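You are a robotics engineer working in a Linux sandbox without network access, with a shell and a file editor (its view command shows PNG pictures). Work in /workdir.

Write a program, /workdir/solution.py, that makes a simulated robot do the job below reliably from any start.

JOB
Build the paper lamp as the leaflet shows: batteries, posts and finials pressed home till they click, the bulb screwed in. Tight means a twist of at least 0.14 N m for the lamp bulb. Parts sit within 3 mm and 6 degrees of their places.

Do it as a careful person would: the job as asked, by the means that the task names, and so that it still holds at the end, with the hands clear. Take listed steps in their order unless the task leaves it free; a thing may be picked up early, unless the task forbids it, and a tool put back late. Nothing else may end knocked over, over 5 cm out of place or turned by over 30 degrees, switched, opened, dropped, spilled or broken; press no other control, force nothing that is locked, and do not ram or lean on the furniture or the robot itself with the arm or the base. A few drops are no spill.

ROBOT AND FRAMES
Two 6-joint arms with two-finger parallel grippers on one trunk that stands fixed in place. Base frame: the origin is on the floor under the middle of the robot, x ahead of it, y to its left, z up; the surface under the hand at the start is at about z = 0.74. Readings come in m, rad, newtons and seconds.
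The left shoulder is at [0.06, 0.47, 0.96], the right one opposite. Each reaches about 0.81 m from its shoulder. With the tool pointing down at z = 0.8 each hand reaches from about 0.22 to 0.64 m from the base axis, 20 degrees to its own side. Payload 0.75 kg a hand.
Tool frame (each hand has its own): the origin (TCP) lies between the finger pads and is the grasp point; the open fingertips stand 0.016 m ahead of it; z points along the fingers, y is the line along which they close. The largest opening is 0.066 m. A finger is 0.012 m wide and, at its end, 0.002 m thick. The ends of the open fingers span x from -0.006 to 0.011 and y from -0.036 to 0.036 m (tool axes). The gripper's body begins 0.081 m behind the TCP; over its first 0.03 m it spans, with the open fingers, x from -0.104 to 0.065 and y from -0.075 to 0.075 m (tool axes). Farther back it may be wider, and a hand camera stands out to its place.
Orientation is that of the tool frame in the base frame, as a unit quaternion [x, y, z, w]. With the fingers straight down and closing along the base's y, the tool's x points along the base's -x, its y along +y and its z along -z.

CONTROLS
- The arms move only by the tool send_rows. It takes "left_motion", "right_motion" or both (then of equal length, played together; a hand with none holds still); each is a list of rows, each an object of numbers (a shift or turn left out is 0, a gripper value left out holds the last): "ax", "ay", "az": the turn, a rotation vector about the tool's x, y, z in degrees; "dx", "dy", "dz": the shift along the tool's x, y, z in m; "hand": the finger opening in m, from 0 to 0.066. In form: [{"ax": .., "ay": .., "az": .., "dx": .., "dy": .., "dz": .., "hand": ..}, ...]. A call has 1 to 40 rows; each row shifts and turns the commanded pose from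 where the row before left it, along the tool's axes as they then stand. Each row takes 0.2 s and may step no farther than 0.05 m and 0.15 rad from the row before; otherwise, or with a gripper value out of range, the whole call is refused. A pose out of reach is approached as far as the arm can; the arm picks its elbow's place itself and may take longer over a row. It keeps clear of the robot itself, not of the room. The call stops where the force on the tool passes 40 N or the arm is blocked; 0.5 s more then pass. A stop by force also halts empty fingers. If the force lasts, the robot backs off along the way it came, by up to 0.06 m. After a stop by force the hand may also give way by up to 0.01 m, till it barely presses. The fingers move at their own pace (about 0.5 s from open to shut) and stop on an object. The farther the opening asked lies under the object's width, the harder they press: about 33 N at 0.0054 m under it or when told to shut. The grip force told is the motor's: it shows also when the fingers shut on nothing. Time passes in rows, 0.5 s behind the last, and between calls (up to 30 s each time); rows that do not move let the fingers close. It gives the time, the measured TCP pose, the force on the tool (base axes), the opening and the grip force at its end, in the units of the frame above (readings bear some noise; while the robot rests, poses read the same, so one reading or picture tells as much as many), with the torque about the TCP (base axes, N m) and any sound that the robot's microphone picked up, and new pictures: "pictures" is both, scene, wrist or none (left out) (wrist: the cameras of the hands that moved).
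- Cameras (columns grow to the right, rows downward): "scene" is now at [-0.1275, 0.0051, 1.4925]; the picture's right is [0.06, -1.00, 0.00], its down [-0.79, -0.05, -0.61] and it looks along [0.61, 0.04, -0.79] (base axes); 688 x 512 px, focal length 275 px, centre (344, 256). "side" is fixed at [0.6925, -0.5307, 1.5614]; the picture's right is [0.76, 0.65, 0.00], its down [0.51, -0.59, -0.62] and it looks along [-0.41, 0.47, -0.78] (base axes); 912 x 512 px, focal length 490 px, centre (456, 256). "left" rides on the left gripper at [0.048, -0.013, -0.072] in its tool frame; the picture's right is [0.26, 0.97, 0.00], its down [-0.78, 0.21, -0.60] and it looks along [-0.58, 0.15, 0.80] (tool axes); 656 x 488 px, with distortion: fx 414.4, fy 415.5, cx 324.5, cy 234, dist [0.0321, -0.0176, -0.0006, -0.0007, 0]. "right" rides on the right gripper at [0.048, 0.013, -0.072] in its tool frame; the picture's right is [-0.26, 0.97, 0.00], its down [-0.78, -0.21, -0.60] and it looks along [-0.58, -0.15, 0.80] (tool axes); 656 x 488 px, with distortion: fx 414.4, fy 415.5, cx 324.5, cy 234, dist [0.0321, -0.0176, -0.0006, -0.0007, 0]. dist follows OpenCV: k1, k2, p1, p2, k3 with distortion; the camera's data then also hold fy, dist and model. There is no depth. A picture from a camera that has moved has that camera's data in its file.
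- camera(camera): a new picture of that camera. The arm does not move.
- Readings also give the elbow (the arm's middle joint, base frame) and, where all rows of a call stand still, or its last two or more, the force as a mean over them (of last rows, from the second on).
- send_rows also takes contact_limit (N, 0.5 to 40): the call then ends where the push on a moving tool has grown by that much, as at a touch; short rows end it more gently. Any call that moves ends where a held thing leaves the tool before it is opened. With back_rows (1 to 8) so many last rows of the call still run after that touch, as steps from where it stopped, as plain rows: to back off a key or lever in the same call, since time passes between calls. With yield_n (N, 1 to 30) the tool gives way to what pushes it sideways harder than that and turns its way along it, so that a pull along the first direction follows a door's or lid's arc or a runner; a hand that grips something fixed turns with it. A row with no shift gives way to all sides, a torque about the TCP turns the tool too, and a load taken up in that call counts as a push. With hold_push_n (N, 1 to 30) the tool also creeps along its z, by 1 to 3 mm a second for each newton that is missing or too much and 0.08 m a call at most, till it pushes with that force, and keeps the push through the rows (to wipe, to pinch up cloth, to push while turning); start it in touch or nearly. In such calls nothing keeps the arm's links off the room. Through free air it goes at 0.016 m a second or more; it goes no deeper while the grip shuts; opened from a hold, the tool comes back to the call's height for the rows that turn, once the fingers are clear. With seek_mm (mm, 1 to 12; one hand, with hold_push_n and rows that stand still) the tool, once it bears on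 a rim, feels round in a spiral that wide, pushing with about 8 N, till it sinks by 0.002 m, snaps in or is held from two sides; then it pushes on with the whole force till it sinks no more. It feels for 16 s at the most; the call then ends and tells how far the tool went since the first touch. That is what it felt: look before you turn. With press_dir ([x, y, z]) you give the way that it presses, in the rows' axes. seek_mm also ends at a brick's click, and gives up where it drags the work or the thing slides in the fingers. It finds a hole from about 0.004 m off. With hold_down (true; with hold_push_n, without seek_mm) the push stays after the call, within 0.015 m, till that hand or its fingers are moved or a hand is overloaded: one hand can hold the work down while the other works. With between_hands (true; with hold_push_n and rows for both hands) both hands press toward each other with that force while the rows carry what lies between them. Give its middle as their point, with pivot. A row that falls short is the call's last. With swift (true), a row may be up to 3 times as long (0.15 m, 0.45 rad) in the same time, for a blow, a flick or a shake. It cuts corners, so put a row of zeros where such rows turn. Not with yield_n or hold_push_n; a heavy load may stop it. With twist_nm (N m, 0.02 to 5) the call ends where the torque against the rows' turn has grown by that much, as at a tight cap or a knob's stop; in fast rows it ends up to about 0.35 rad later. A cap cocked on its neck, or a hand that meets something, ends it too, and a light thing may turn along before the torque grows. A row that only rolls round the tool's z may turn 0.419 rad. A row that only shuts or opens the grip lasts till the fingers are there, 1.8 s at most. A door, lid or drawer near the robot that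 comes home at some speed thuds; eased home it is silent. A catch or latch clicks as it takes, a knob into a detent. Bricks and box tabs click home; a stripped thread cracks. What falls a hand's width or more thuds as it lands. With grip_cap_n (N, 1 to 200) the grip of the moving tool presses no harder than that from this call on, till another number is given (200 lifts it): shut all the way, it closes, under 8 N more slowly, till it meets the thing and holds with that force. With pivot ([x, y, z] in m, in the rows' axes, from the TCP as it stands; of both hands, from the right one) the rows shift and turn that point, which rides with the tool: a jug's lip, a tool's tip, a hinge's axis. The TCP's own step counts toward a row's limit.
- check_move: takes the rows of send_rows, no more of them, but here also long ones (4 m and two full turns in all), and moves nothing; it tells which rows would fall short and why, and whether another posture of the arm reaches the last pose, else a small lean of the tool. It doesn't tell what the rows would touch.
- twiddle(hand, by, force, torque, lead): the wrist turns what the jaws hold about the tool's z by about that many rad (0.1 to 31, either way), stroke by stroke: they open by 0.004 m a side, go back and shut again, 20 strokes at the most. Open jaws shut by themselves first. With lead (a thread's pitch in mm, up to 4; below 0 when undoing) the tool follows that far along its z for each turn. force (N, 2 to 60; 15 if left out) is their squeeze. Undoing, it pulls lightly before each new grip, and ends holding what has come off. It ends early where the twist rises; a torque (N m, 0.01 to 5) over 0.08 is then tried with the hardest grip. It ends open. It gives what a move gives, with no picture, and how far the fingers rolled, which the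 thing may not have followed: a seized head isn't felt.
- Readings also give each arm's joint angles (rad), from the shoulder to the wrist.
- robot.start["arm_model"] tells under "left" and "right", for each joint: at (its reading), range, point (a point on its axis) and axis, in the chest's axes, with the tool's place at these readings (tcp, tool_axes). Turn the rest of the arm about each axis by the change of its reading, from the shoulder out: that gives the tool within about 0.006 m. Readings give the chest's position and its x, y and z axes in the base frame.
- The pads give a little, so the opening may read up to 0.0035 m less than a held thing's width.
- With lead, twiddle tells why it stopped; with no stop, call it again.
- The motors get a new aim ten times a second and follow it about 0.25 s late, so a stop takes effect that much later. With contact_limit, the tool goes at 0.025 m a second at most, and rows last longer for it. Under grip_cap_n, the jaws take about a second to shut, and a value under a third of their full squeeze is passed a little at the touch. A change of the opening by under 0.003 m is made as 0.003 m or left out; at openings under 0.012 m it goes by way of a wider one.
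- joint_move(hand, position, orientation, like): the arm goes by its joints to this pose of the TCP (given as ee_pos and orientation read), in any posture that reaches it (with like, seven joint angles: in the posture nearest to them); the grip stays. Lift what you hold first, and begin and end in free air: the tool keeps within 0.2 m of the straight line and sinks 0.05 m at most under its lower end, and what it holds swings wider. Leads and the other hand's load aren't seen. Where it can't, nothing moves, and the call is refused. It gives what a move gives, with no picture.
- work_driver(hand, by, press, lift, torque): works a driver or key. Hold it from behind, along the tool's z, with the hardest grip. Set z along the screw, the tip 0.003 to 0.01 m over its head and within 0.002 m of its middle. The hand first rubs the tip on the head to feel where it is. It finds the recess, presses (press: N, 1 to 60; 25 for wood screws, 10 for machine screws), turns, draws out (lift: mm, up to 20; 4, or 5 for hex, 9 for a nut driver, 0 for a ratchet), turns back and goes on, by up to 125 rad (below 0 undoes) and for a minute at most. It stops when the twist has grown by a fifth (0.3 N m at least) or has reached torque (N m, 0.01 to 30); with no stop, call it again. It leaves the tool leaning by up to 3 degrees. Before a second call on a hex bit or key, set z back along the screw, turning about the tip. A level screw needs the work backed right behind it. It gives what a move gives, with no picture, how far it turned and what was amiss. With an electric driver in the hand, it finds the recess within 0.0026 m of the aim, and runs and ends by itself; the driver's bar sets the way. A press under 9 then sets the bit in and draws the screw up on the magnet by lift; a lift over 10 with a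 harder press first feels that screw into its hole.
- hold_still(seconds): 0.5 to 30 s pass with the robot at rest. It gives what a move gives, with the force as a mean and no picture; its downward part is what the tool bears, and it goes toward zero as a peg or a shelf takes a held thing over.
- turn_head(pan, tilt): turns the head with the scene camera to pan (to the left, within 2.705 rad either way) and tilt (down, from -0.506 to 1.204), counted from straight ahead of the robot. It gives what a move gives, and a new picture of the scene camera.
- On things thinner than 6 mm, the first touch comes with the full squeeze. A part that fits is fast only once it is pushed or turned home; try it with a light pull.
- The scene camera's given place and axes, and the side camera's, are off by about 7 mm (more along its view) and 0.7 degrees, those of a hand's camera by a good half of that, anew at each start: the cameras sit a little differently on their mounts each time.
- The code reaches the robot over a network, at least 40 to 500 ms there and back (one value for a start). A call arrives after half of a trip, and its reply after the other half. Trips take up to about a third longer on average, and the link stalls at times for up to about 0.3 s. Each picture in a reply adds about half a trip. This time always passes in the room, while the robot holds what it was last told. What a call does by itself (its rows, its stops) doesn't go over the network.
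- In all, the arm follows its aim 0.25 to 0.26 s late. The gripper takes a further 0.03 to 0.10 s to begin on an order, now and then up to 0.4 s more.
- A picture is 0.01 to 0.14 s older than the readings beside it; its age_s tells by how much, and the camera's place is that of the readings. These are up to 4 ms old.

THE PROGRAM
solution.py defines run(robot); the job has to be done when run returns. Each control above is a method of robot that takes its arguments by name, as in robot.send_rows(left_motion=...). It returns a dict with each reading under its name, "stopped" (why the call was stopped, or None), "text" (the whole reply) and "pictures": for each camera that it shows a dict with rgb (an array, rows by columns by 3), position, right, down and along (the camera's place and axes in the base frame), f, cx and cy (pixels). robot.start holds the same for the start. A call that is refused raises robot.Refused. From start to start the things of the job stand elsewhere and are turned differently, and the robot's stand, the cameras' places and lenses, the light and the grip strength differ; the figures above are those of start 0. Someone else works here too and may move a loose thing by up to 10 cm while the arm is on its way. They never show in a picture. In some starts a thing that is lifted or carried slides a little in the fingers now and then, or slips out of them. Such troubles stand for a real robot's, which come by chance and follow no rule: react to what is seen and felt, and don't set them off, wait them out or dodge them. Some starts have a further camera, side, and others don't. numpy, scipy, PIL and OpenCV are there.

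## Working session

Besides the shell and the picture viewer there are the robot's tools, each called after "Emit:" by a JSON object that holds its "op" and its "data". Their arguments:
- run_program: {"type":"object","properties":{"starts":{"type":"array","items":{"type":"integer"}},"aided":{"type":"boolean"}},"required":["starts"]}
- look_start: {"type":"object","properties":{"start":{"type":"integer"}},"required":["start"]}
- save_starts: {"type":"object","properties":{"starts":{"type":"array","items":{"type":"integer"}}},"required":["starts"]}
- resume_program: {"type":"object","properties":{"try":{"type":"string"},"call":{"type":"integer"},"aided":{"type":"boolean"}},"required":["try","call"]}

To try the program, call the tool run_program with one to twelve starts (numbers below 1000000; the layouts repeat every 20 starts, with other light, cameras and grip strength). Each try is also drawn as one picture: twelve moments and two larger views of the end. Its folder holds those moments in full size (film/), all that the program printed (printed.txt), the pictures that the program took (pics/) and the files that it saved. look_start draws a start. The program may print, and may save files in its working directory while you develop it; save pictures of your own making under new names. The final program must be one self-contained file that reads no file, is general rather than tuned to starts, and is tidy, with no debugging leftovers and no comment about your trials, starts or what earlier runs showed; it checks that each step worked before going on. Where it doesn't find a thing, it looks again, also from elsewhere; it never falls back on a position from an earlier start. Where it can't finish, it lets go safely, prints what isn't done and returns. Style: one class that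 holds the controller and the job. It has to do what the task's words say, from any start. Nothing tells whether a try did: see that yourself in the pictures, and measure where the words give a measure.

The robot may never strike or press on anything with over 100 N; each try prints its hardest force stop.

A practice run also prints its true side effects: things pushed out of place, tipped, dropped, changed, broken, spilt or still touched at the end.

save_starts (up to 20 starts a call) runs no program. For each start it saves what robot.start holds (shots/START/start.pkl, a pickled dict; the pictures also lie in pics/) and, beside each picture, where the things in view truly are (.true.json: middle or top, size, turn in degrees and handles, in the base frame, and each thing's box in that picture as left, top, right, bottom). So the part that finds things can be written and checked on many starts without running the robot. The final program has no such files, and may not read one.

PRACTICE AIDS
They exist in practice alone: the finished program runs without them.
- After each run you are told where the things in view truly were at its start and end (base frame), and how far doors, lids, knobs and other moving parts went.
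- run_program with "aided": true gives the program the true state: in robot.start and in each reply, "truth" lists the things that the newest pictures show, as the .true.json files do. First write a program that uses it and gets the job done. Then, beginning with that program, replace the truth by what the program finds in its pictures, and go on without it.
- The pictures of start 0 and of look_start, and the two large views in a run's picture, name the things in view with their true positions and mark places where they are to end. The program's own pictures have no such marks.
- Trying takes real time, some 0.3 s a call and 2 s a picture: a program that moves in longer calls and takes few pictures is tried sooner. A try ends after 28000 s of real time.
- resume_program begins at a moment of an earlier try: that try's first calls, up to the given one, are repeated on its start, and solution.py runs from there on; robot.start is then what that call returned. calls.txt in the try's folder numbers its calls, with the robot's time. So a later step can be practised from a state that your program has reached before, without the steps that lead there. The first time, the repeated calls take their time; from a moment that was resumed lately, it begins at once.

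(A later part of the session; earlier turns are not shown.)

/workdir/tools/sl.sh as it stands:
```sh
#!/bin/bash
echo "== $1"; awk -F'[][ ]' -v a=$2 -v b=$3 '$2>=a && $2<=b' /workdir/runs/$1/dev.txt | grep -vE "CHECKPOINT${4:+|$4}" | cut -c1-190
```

```bash
cd /workdir && tools/sl.sh 026_start409 885 945; tools/sl.sh 026_start409 1157 1190;  tools/sl.sh 026_start434 950 1000
```

```text
== 026_start409
[885 1397] see 219 r [0.1, 0.1, 0.1, -0.3, 0.2, 0.1] 0.91/248 roof 0.96/208 [0.1, -0.2, 0.0, -0.3, -0.5, 0.3]
[887 1399] at part right [ 0.1842 -0.2786 -1.0564]
[888 1400] closed 0.0189
[889 1402] lift 0.015 [-1.1927 -1.3614 13.4318] [10.7, 11.0, -11.0]
[890 1403] lift 0.03 [-1.6652 -2.0223 27.6457] [0.0, -1.2, -10.1]
[891 1403] see 220 r [0.0, 0.0, 0.0, -0.1, 0.0, 0.2] 0.84/253 roof 0.89/195 [-0.9, 0.7, -0.2, -0.3, -2.0, -2.9]
[891 1403] STEP put_in right 2.11 0
[897 1421] see 221 l [0.3, 0.2, -0.4, -0.4, 0.0, -0.7] r [-0.2, -0.2, -0.0, 0.8, -0.2, -0.4] 0.63/1182 roof 0.44/170 [3.3, -2.0, -1.8, -52.2, -91.9, -0.2]
[897 1421] rival 0.4448 170.2 0.4398 172.3 [ 0.   0.  -0.  -0.5 -0.3  0.2]
[897 1421] rival 0.4448 170.2 0.4395 172.3 [ 0.1  0.   0.  -0.6 -0.5  0.3]
[897 1421] base share 0.9531 28.98
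[897 1421] misfit roof [ 2.  -3.5 26.4] [-51. -93.  -2.]
[900 1424] see 222 l [0.1, -0.2, 0.1, 0.3, 0.0, -0.1] r [-0.1, 0.1, -0.1, 0.1, -0.2, -0.1] 0.63/1073 roof 0.48/176 [-0.0, -0.0, 0.0, -0.6, -0.5, -0.5]
[900 1424] rival 0.4782 176 0.4798 174.3 [ 0.1 -0.   0.2 -1.1 -2.6  0.4]
[900 1424] misfit roof [-1.8 -0.2 13. ] [ 5.  5. -3.]
[903 1426] see 223 l [0.1, -0.2, 0.0, -0.0, -0.1, -0.1] r [0.1, 0.0, 0.0, 0.3, -0.0, 0.0] 0.63/1088 roof 0.47/178 [-0.0, -0.0, 0.0, 0.2, 0.3, -0.4]
[903 1426] rival 0.4727 178.7 0.4645 178.7 [-0.   0.   0.1  0.4  0.8  0.3]
[903 1426] misfit roof [ 0.1  0.3 14.2] [ 5. -3.  1.]
[906 1430] see 224 l [-0.1, -0.1, -0.0, -0.1, -0.1, -0.3] r [-0.1, 0.0, 0.0, 0.1, 0.1, 0.1] 0.55/961 roof 0.56/94 [-0.0, 0.0, 0.1, -0.4, -1.3, -0.0]
[906 1430] rival 0.5565 94.58 0.3834 132.7 [   4.5   -2.6    0.1  -60.9 -106.1    0.1]
[906 1430] misfit roof [ 1.6 -0.6  7.4] [-8. -8.  6.]
[907 1433] pressed 5 [10.4, 9.2, 13.7] [-0.1, 0.19, 0.18] False
[910 1434] see 225 l [0.0, -0.1, -0.1, -0.3, 0.0, -0.2] r [-0.1, -0.0, 0.0, 0.3, -0.1, 0.1] 0.58/952 roof 0.60/89 [-0.2, 0.1, 0.1, 2.6, 3.9, -0.1]
[910 1434] rival 0.5978 89.58 0.4025 122.7 [  3.8  -2.1   0.1 -50.2 -87.3   0.1]
[910 1434] misfit roof [ 1.5 -0.5  7.1] [-7. -8.  6.]
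[910 1434] RETRY
[913 1436] see 226 l [0.0, -0.1, -0.1, -0.1, -0.0, -0.1] r [0.0, -0.0, 0.0, 0.2, -0.2, 0.2] 0.62/1053 roof 0.38/145 [1.2, -0.7, -0.0, -15.4, -26.5, -0.2]
[913 1436] rival 0.377 145.8 0.3702 158.1 [  3.1  -1.8   0.  -41.6 -73.4   0.2]
[913 1436] rival 0.377 145.8 0.3712 158.4 [  3.3  -1.9  -0.  -43.4 -76.5   0.3]
[913 1436] misfit roof [ 2.  -0.5 11.5] [-19. -29.   8.]
[916 1438] see 227 l [-0.0, -0.0, -0.0, -0.0, -0.2, -0.1] r [-0.1, -0.1, -0.1, 0.2, -0.5, 0.0] 0.61/1082 roof 0.45/175 [-0.5, 0.3, 0.4, 6.2, 12.1, -0.8]
[916 1438] rival 0.446 175.7 0.4913 176.5 [-0.3  0.2 -0.4  5.2  8.1  0.7]
[916 1438] rival 0.446 175.7 0.4928 176.5 [-0.3  0.2 -0.4  5.2  8.1  0.7]
[916 1438] misfit roof [-1.4  0.7 15. ] [ 9. 13.  1.]
[919 1441] see 228 l [-0.0, -0.0, -0.0, -0.0, -0.1, -0.1] r [0.0, -0.1, -0.0, 0.1, -0.1, 0.0] 0.61/1060 roof 0.47/173 [-0.0, -0.0, 0.1, -0.3, 0.7, -0.5]
[919 1441] rival 0.467 173.8 0.5562 142.1 [-0.2  0.2 -0.5  4.2  6.3  0.4]
[919 1441] misfit roof [ 0.  -0.4 12.6] [1. 3. 2.]
[922 1444] see 229 l [-0.1, -0.1, -0.0, 0.0, -0.1, 0.0] r [-0.1, 0.0, -0.0, 0.1, -0.0, 0.3] 0.55/1008 roof 0.48/105 [-0.2, 0.2, 0.0, 1.3, 1.5, -0.2]
[922 1444] rival 0.4845 105.8 0.4457 130.3 [   4.8   -2.7   -0.7  -63.6 -110.6    0.2]
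[922 1444] misfit roof [ 0.1 -1.2  7.8] [-5. -7. 10.]
[923 1448] pressed 5 [6.8, 8.2, 12.0] [-0.32, 0.04, 0.14] False
[926 1448] see 230 l [0.0, 0.0, -0.0, -0.2, 0.1, -0.1] r [-0.0, -0.0, 0.1, 0.3, 0.0, 0.5] 0.62/929 roof 0.60/79 [-0.2, 0.2, 0.2, 4.5, 7.4, -0.1]
[926 1448] rival 0.6019 79.9 0.6121 80.74 [-0.5  0.2  0.4  5.8 10.8  0.1]
[926 1448] misfit roof [-0.5  0.2  6.6] [-2.  6. 23.]
[927 1452] pressed 9 [8.6, 8.6, 19.7] [-0.06, 0.18, 0.15] False
[930 1452] see 231 l [0.0, 0.1, -0.0, -0.2, 0.1, -0.2] r [-0.1, -0.0, -0.0, 0.4, -0.1, 0.2] 0.62/929 roof 0.64/83 [0.1, -0.1, 0.2, 0.8, 0.8, -0.1]
[930 1452] rival 0.6375 83.54 0.4378 125.1 [-2.9  1.7  0.1 39.3 69.5  0.1]
[930 1452] misfit roof [-0.7 -0.2  6.2] [-3.  9. 25.]
[930 1452] RETRY
[933 1454] see 232 l [0.0, 0.0, -0.0, -0.1, 0.1, 0.0] r [0.0, 0.0, 0.0, 0.1, -0.1, 0.0] 0.60/1083 roof 0.47/175 [-1.8, 1.0, -0.1, 25.5, 44.7, -0.9]
[933 1454] rival 0.4737 175.5 0.4899 174.1 [-0.1  0.1 -0.1  1.7  3.2  0.8]
[933 1454] misfit roof [-1.8 -0.8 15.1] [15. 51. 26.]
[936 1457] see 233 l [0.1, -0.0, 0.0, 0.1, 0.0, 0.0] r [0.1, 0.2, 0.0, 0.3, -0.6, 0.2] 0.59/1087 roof 0.43/175 [-0.1, 0.1, -0.0, 1.8, 2.8, -0.6]
[936 1457] rival 0.4333 175.7 0.4431 177 [-0.1  0.1  0.   1.6  3.2  0.5]
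[936 1457] rival 0.4333 175.7 0.4418 177 [-0.1  0.1  0.   1.6  3.3  0.5]
[936 1457] misfit roof [-0.4 -0.2 13.7] [3. 2. 1.]
[939 1461] see 234 l [0.0, -0.1, -0.0, 0.1, 0.0, -0.1] r [-0.1, 0.0, 0.0, 0.2, -0.1, 0.3] 0.56/974 roof 0.50/93 [-0.2, 0.2, -0.1, 3.9, 6.7, 0.2]
[939 1461] rival 0.4964 93.64 0.4305 93.16 [  0.5  -0.3  -0.8  -6.  -10.5  -0.2]
[939 1461] misfit roof [ 0.  -1.   7.4] [-7.  2.  5.]
[940 1464] pressed 5 [-2.3, -0.9, 8.9] [0.17, -0.4, 0.01] False
[943 1465] see 235 l [0.0, 0.1, -0.0, 0.0, 0.0, -0.2] r [-0.1, -0.1, -0.0, 0.4, -0.2, 0.3] 0.62/948 roof 0.57/80 [-0.2, 0.1, 0.1, 2.6, 4.6, -0.2]
[943 1465] rival 0.5678 80.49 0.3848 135.2 [-2.2  1.2  0.5 29.6 51.9  0.1]
[943 1465] misfit roof [-1.2 -0.2  6.7] [-9. 13. 21.]
[943 1465] RETRY
== 026_start409
[1157 1693] see 298 l [-0.0, -0.1, 0.0, -0.1, -0.1, -0.2] r [-0.0, -0.1, -0.1, 0.3, -0.3, -0.3] 0.62/966 roof 0.42/129 [0.0, 0.0, -0.0, -0.2, -1.2, -0.1]
[1157 1693] rival 0.4222 129.3 0.3485 121.9 [-0.3 -0.  -2.8  0.2  9.5 -0.1]
[1157 1693] rival 0.4222 129.3 0.4362 129.2 [ 0.  -0.  -0.1  0.1 -0.   0.1]
[1157 1693] SETBACK the roof does not go in
[1157 1693] misfit roof [ 0.4  0.9 13.1] [ 17. -11.   5.]
[1157 1693] STEP put_in right -2.409 0
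[1164 1701] see 299 l [0.1, -0.1, -0.3, -0.1, 0.3, -0.0] r [0.1, 0.2, -0.1, -0.1, 0.2, -0.0] 0.63/1251 roof 0.31/146 [0.0, 0.1, -2.9, 0.7, 6.0, -0.5]
[1164 1701] rival 0.3098 146.2 0.3111 145.5 [-0.1 -0.1 -0.  -0.6 -0.   0.4]
[1164 1701] rival 0.3098 146.2 0.3163 145.7 [-0.1 -0.1 -0.  -0.6 -1.   0.5]
[1164 1701] base share 0 0
[1164 1701] misfit roof [ 0.2  0.6 28. ] [3. 6. 7.]
[1167 1704] see 300 l [-0.1, 0.0, -0.0, 0.2, 0.2, -0.1] r [-0.1, -0.1, -0.2, 0.1, -0.1, 0.0] 0.62/1269 roof 0.31/136 [-0.2, -0.0, 0.2, -0.8, 2.8, -1.1]
[1167 1704] rival 0.3112 136.1 0.4212 140.5 [ 0.2  0.   1.8  0.7 -8.9  1.1]
[1167 1704] rival 0.3112 136.1 0.4166 140.5 [ 0.2  0.   1.9  0.7 -8.9  1.1]
[1167 1704] misfit roof [ 1.4  0.1 19.9] [ 0. -4.  1.]
[1170 1708] see 301 l [0.1, -0.1, -0.0, -0.1, 0.1, 0.2] r [0.1, -0.0, 0.2, -0.1, 0.4, -0.5] 0.70/1132 roof 0.41/78 [-0.1, -0.0, -0.5, -0.4, -0.6, -0.5]
[1170 1708] rival 0.4063 78.66 0.5535 82.21 [ 0.2  0.   2.6  0.4 -7.2  0.5]
[1170 1708] JUMP
[1170 1708] see 302 l [0.0, -0.0, -0.0, -0.0, 0.0, 0.1] r [0.0, 0.0, 0.0, 0.0, 0.2, -0.2] 0.71/1130 roof 0.56/80 [-0.1, -0.0, 0.1, -0.9, 2.5, -2.9]
[1170 1708] misfit roof [1.1 0.3 5.4] [  3. -12.  -2.]
[1171 1712] pressed 5 [-10.6, -15.8, 4.0] [0.51, -0.32, 0.16] False
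[1174 1713] see 303 l [0.1, -0.1, -0.0, 0.1, 0.1, 0.3] r [0.0, 0.0, 0.1, -0.1, 0.3, -0.3] 0.72/1124 roof 0.57/78 [0.3, -0.0, 0.1, -0.3, -8.4, -1.6]
[1174 1713] rival 0.57 78.34 0.5672 79.07 [ 0.1  0.  -0.1  0.3 -3.4  1.6]
[1174 1713] misfit roof [ 0.5 -0.5  5.3] [ 4. -9. -0.]
[1175 1716] pressed 9 [-1.9, -3.5, 11.5] [0.03, -0.07, 0.17] False
[1178 1717] see 304 l [0.0, -0.1, -0.0, -0.1, 0.1, 0.0] r [-0.1, -0.0, -0.0, -0.1, -0.0, -0.2] 0.71/1078 roof 0.45/75 [-0.0, -0.0, 0.1, -2.2, 1.0, 0.9]
[1178 1717] rival 0.4488 75.48 0.5295 76.79 [  0.6   0.1   1.5   2.2 -15.8  -0.9]
[1178 1717] rival 0.4488 75.48 0.2184 128.9 [-21.2  -0.    2.9  -0.5 493.4  -2.9]
[1178 1717] misfit roof [-0.2 -1.5  0.7] [-4.  8.  6.]
[1183 1722] see 305 l [-0.1, 0.0, 0.1, -0.1, -0.0, 0.0] r [-0.1, -0.4, -0.1, -0.3, -0.6, -0.5] 0.76/1373 roof 0.58/104 [0.2, -0.6, -0.2, -4.1, -7.7, -7.5]
[1183 1722] rival 0.5781 104 0.6197 105 [ 0.2  0.2 -0.   5.2 -2.8  4.4]
[1183 1722] misfit roof [-0.1 -1.6  0.5] [-6.  2. -4.]
[1183 1722] DONE roof
[1186 1736] cpu 295.7 real 4246 MB 274
== 026_start434
[950 1828] closed 0.019
[951 1830] lift 0.015 [-1.2046 -1.4398 10.7689] [7.9, 6.4, -12.0]
[952 1831] lift 0.03 [-1.5596 -1.3687 26.0337] [9.3, 7.9, -11.6]
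[953 1831] see 240 r [-0.0, 0.0, 0.0, 0.0, 0.0, 0.0] 0.66/139 roof 0.66/139 [-0.1, 0.0, -0.6, -2.8, -2.6, -4.1]
[953 1831] rival 0.6629 139.8 0.763 139.2 [-2.5 -0.1  0.   1.9 -2.1  3.8]
[953 1831] JUMP
[953 1831] see 241 r [-0.0, -0.0, -0.0, 0.0, -0.0, 0.0] 0.76/138 roof 0.76/138 [-0.1, 0.0, 0.0, -0.2, 0.6, -3.8]
[953 1831] STEP put_in right 1.925 0
[959 1845] see 242 l [-0.0, 0.2, 0.2, 1.1, -0.2, 0.0] r [0.1, 0.6, 0.1, -1.1, 0.2, -0.1] 0.72/868 roof 0.44/208 [2.7, 0.1, -3.2, -0.8, 3.8, -0.4]
[959 1845] rival 0.4393 208.1 0.4219 210.6 [ 0.1 -0.1 -0.   0.8  0.6  0.3]
[959 1845] rival 0.4393 208.1 0.4269 210.6 [ 0.1 -0.1 -0.   0.8  1.1  0.3]
[959 1845] base share 0.3325 3
[959 1845] misfit roof [ 3.8  0.1 23.4] [-2.  4. -6.]
[962 1848] see 243 l [0.0, 0.1, -0.0, 0.3, -0.1, -0.0] r [-0.0, 0.1, -0.1, -0.2, 0.1, 0.0] 0.72/878 roof 0.39/190 [0.1, 0.0, -0.0, -0.6, -0.9, -0.6]
[962 1848] rival 0.3886 190.9 0.3897 190.8 [ 0.  -0.  -0.   0.5 -0.6  0.5]
[962 1848] rival 0.3886 190.9 0.3901 190.8 [ 0.  -0.  -0.   0.5 -0.7  0.5]
[962 1848] misfit roof [-0.1  0.3 13.1] [-2.  5. -3.]
[965 1852] see 244 l [-0.1, -0.1, -0.2, 0.1, -0.2, 0.2] r [0.1, 0.2, 0.0, -0.1, 0.1, -0.4] 0.75/867 roof 0.46/157 [0.2, -0.0, 0.0, -1.1, -4.1, -0.5]
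[965 1852] rival 0.4634 157.6 0.4637 157.9 [-0.3  0.   0.3  0.7 11.2  0.5]
[965 1852] misfit roof [ 1.8 -0.4  7.4] [ -3. -14.   3.]
[966 1856] pressed 5 [-2.0, -4.2, 8.4] [0.28, -0.3, 0.39] False
[969 1856] see 245 l [-0.1, -0.0, -0.1, 0.1, -0.1, 0.2] r [0.1, 0.0, -0.0, 0.1, -0.0, -0.1] 0.75/861 roof 0.45/155 [0.3, -0.0, 0.4, -0.4, -5.1, -0.5]
[969 1856] rival 0.4488 155.5 0.4296 164.8 [  0.3   0.   -0.4   0.1 -11.2   0.4]
[969 1856] rival 0.4488 155.5 0.43 165.1 [  0.3   0.   -0.4   0.1 -11.4   0.4]
[969 1856] misfit roof [ 2.5 -1.   7.2] [-12. -19.  14.]
[969 1856] RETRY
[972 1859] see 246 l [0.0, 0.0, -0.0, 0.1, 0.0, 0.1] r [0.1, 0.0, 0.0, -0.1, -0.1, -0.0] 0.72/889 roof 0.36/205 [0.5, 0.0, -0.4, 0.0, -12.4, -0.1]
[972 1859] rival 0.3557 205.4 0.3643 206.6 [ 0.3 -0.  -0.  -0.1 -9.7  0. ]
[972 1859] rival 0.3557 205.4 0.3595 205.5 [ 0.3 -0.   0.  -0.1 -9.6  0. ]
[972 1859] misfit roof [ 3.5 -0.8 13.3] [-10. -31.  16.]
[975 1862] see 247 l [0.0, 0.1, 0.0, 0.1, 0.1, 0.1] r [-0.2, -0.0, -0.1, -0.1, -0.1, -0.1] 0.71/903 roof 0.34/209 [0.1, -0.0, 0.1, -0.4, -2.1, -0.1]
[975 1862] rival 0.3421 210 0.3495 211.2 [ 0.2  0.  -0.   0.2 -6.3  0. ]
[975 1862] rival 0.3421 210 0.3526 211.2 [ 0.2  0.  -0.   0.2 -6.6  0. ]
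[975 1862] misfit roof [ 0.1 -0.2 15.8] [ 3. -4.  5.]
[978 1867] see 248 l [-0.1, -0.0, -0.1, 0.2, 0.0, 0.2] r [0.0, -0.0, -0.0, 0.2, -0.0, -0.4] 0.75/884 roof 0.50/169 [-0.2, -0.0, 0.4, -0.4, 4.5, -0.1]
[978 1867] rival 0.4979 169.7 0.5032 169.6 [0.  0.  0.  0.2 0.1 0.2]
[978 1867] misfit roof [ 2.  -0.4  7.6] [-7. -6.  3.]
[979 1870] pressed 5 [-0.1, 0.2, 8.5] [0.28, -0.21, 0.34] False
[982 1871] see 249 l [-0.0, 0.0, -0.1, 0.1, 0.0, 0.1] r [-0.0, -0.0, -0.0, 0.1, -0.0, -0.1] 0.75/892 roof 0.49/170 [0.7, -0.0, 0.1, -0.5, -15.2, -0.1]
[982 1871] rival 0.4942 170.2 0.478 161 [  0.4   0.   -0.5   0.4 -15.7  -0.1]
[982 1871] misfit roof [ 2.  -0.9  7.6] [ -9. -10.   8.]
[982 1871] RETRY
[985 1874] see 250 l [-0.1, 0.0, 0.1, 0.2, 0.0, 0.1] r [0.1, 0.2, 0.1, -0.3, -0.2, 0.0] 0.71/879 roof 0.41/216 [0.4, 0.0, -0.5, -0.0, -13.8, -0.5]
[985 1874] rival 0.4108 216.9 0.3931 215.8 [ 0.  -0.  -0.1  0.1 -1.6  0.4]
[985 1874] rival 0.4108 216.9 0.3927 215.8 [ 0.1 -0.  -0.1  0.1 -1.7  0.4]
[985 1874] misfit roof [ 4.4  1.  24.1] [ -0. -30.   9.]
[988 1877] see 251 l [-0.0, -0.0, 0.1, 0.1, 0.1, 0.1] r [-0.1, 0.1, 0.0, -0.2, 0.0, -0.2] 0.73/910 roof 0.40/164 [0.1, 0.0, -0.0, 0.2, -1.8, -0.1]
[988 1877] rival 0.3952 165 0.3827 165.3 [ 0.1 -0.  -0.  -0.1 -1.6  0. ]
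[988 1877] rival 0.3952 165 0.3736 165.3 [ 0.1 -0.  -0.  -0.2 -1.7  0. ]
[988 1877] misfit roof [-0.7 -0.6 10.5] [-5.  9. -1.]
[991 1882] see 252 l [-0.1, -0.0, 0.0, 0.2, 0.1, 0.1] r [-0.1, 0.1, -0.2, 0.0, -0.1, -0.3] 0.75/850 roof 0.41/137 [-0.2, 0.0, 0.4, 0.4, 3.0, 0.5]
[991 1882] rival 0.407 138 0.4574 147.6 [  0.7  -0.    0.1  -0.5 -30.5  -0.7]
[991 1882] rival 0.407 138 0.4571 147.5 [  0.7  -0.    0.1  -0.5 -30.5  -0.7]
[991 1882] misfit roof [1.8 1.3 6.7] [  3. -10.   7.]
[992 1885] pressed 5 [-1.5, -0.6, 9.8] [0.02, 0.15, -0.14] False
[995 1886] see 253 l [0.0, 0.0, -0.0, 0.1, -0.1, 0.1] r [0.0, -0.0, -0.0, 0.0, -0.1, 0.2] 0.74/875 roof 0.28/138 [-0.4, 0.0, 0.1, 0.3, 19.3, 0.1]
[995 1886] rival 0.2794 138.6 0.318 132.1 [-0.2 -0.   0.1 -0.4 11.6  0. ]
[995 1886] rival 0.2794 138.6 0.3178 132.1 [-0.2 -0.   0.1 -0.4 12.   0. ]
[995 1886] rival 0.2794 138.6 0.2922 101.4 [-10.8  -0.1  -0.8  -2.2 278.8   1.3]
[995 1886] rival 0.2794 138.6 0.2787 149.7 [   9.2    0.    -2.8    0.7 -179.8   -0.8]
[995 1886] rival 0.2794 138.6 0.1872 78.7 [ -19.6   -0.3   21.4   -6.8 1009.     4.9]
[995 1886] rival 0.2794 138.6 0.2027 218.5 [  29.8    0.1    4.5    4.3 -734.5   -3.6]
[995 1886] rival 0.2794 138.6 0.07518 57.13 [ -43.4   -0.5   43.2  -12.3 1863.6    9. ]
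[995 1886] rival 0.2794 138.6 0.2021 181.9 [   31.8     0.     28.2     9.1 -1458.7    -7.1]
[995 1886] misfit roof [0.5 0.6 6.1] [ 7. 17.  5.]
[996 1891] pressed 9 [3.8, 7.7, 18.1] [0.11, 0.09, -0.06] False
[999 1892] see 254 l [-0.0, 0.0, -0.0, 0.1, -0.1, 0.1] r [0.1, 0.0, 0.1, -0.0, -0.0, 0.1] 0.75/875 roof 0.33/141 [0.3, 0.0, 0.2, 0.2, -1.9, -0.3]
[999 1892] rival 0.3327 141.1 0.3223 142.1 [ 0.1 -0.   0.  -0.2  0.5  0.3]
[999 1892] rival 0.3327 141.1 0.3308 140.9 [ 0.1 -0.   0.  -0.2  0.3  0.3]
[999 1892] misfit roof [0.7 0.4 6.7] [12. 20.  5.]
[999 1892] RETRY
```

```bash
cd /workdir; ls; wc -l src/*.py; ls runs | tail -20; diff -rq src src_v7
```

```text
ba.pkl
build.sh
lag.pkl
pics
runs
shots
solution.py
src
src_v1
src_v2
src_v3
src_v4
src_v5
src_v6
src_v7
start0
tools
v
   660 src/core.py
    77 src/dev.py
    15 src/draw.py
    18 src/exp1.py
    31 src/exp10.py
    17 src/exp11.py
     2 src/exp12.py
    10 src/exp13.py
    35 src/exp14.py
    36 src/exp2.py
    26 src/exp3.py
   128 src/exp4.py
    19 src/exp5.py
    82 src/exp6.py
    26 src/exp7.py
    14 src/exp8.py
    17 src/exp9.py
    60 src/explib.py
     1 src/full.py
   743 src/job.py
   180 src/kin.py
    50 src/kin0.py
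   224 src/model.py
    38 src/model0.py
    24 src/shapes0.py
    12 src/t1.py
   343 src/vision.py
   325 src/vision0.py
    65 src/ways.py
  3278 total
023_start307
023_start313
023_start314
023_start315
023_start318
023_start319
024_start313
025_start313
026_start406
026_start408
026_start409
026_start410
026_start411
026_start412
026_start416
026_start417
026_start423
026_start427
026_start434
026_start442
Only in src_v7: final.py
Files src/job.py and src_v7/job.py differ
```

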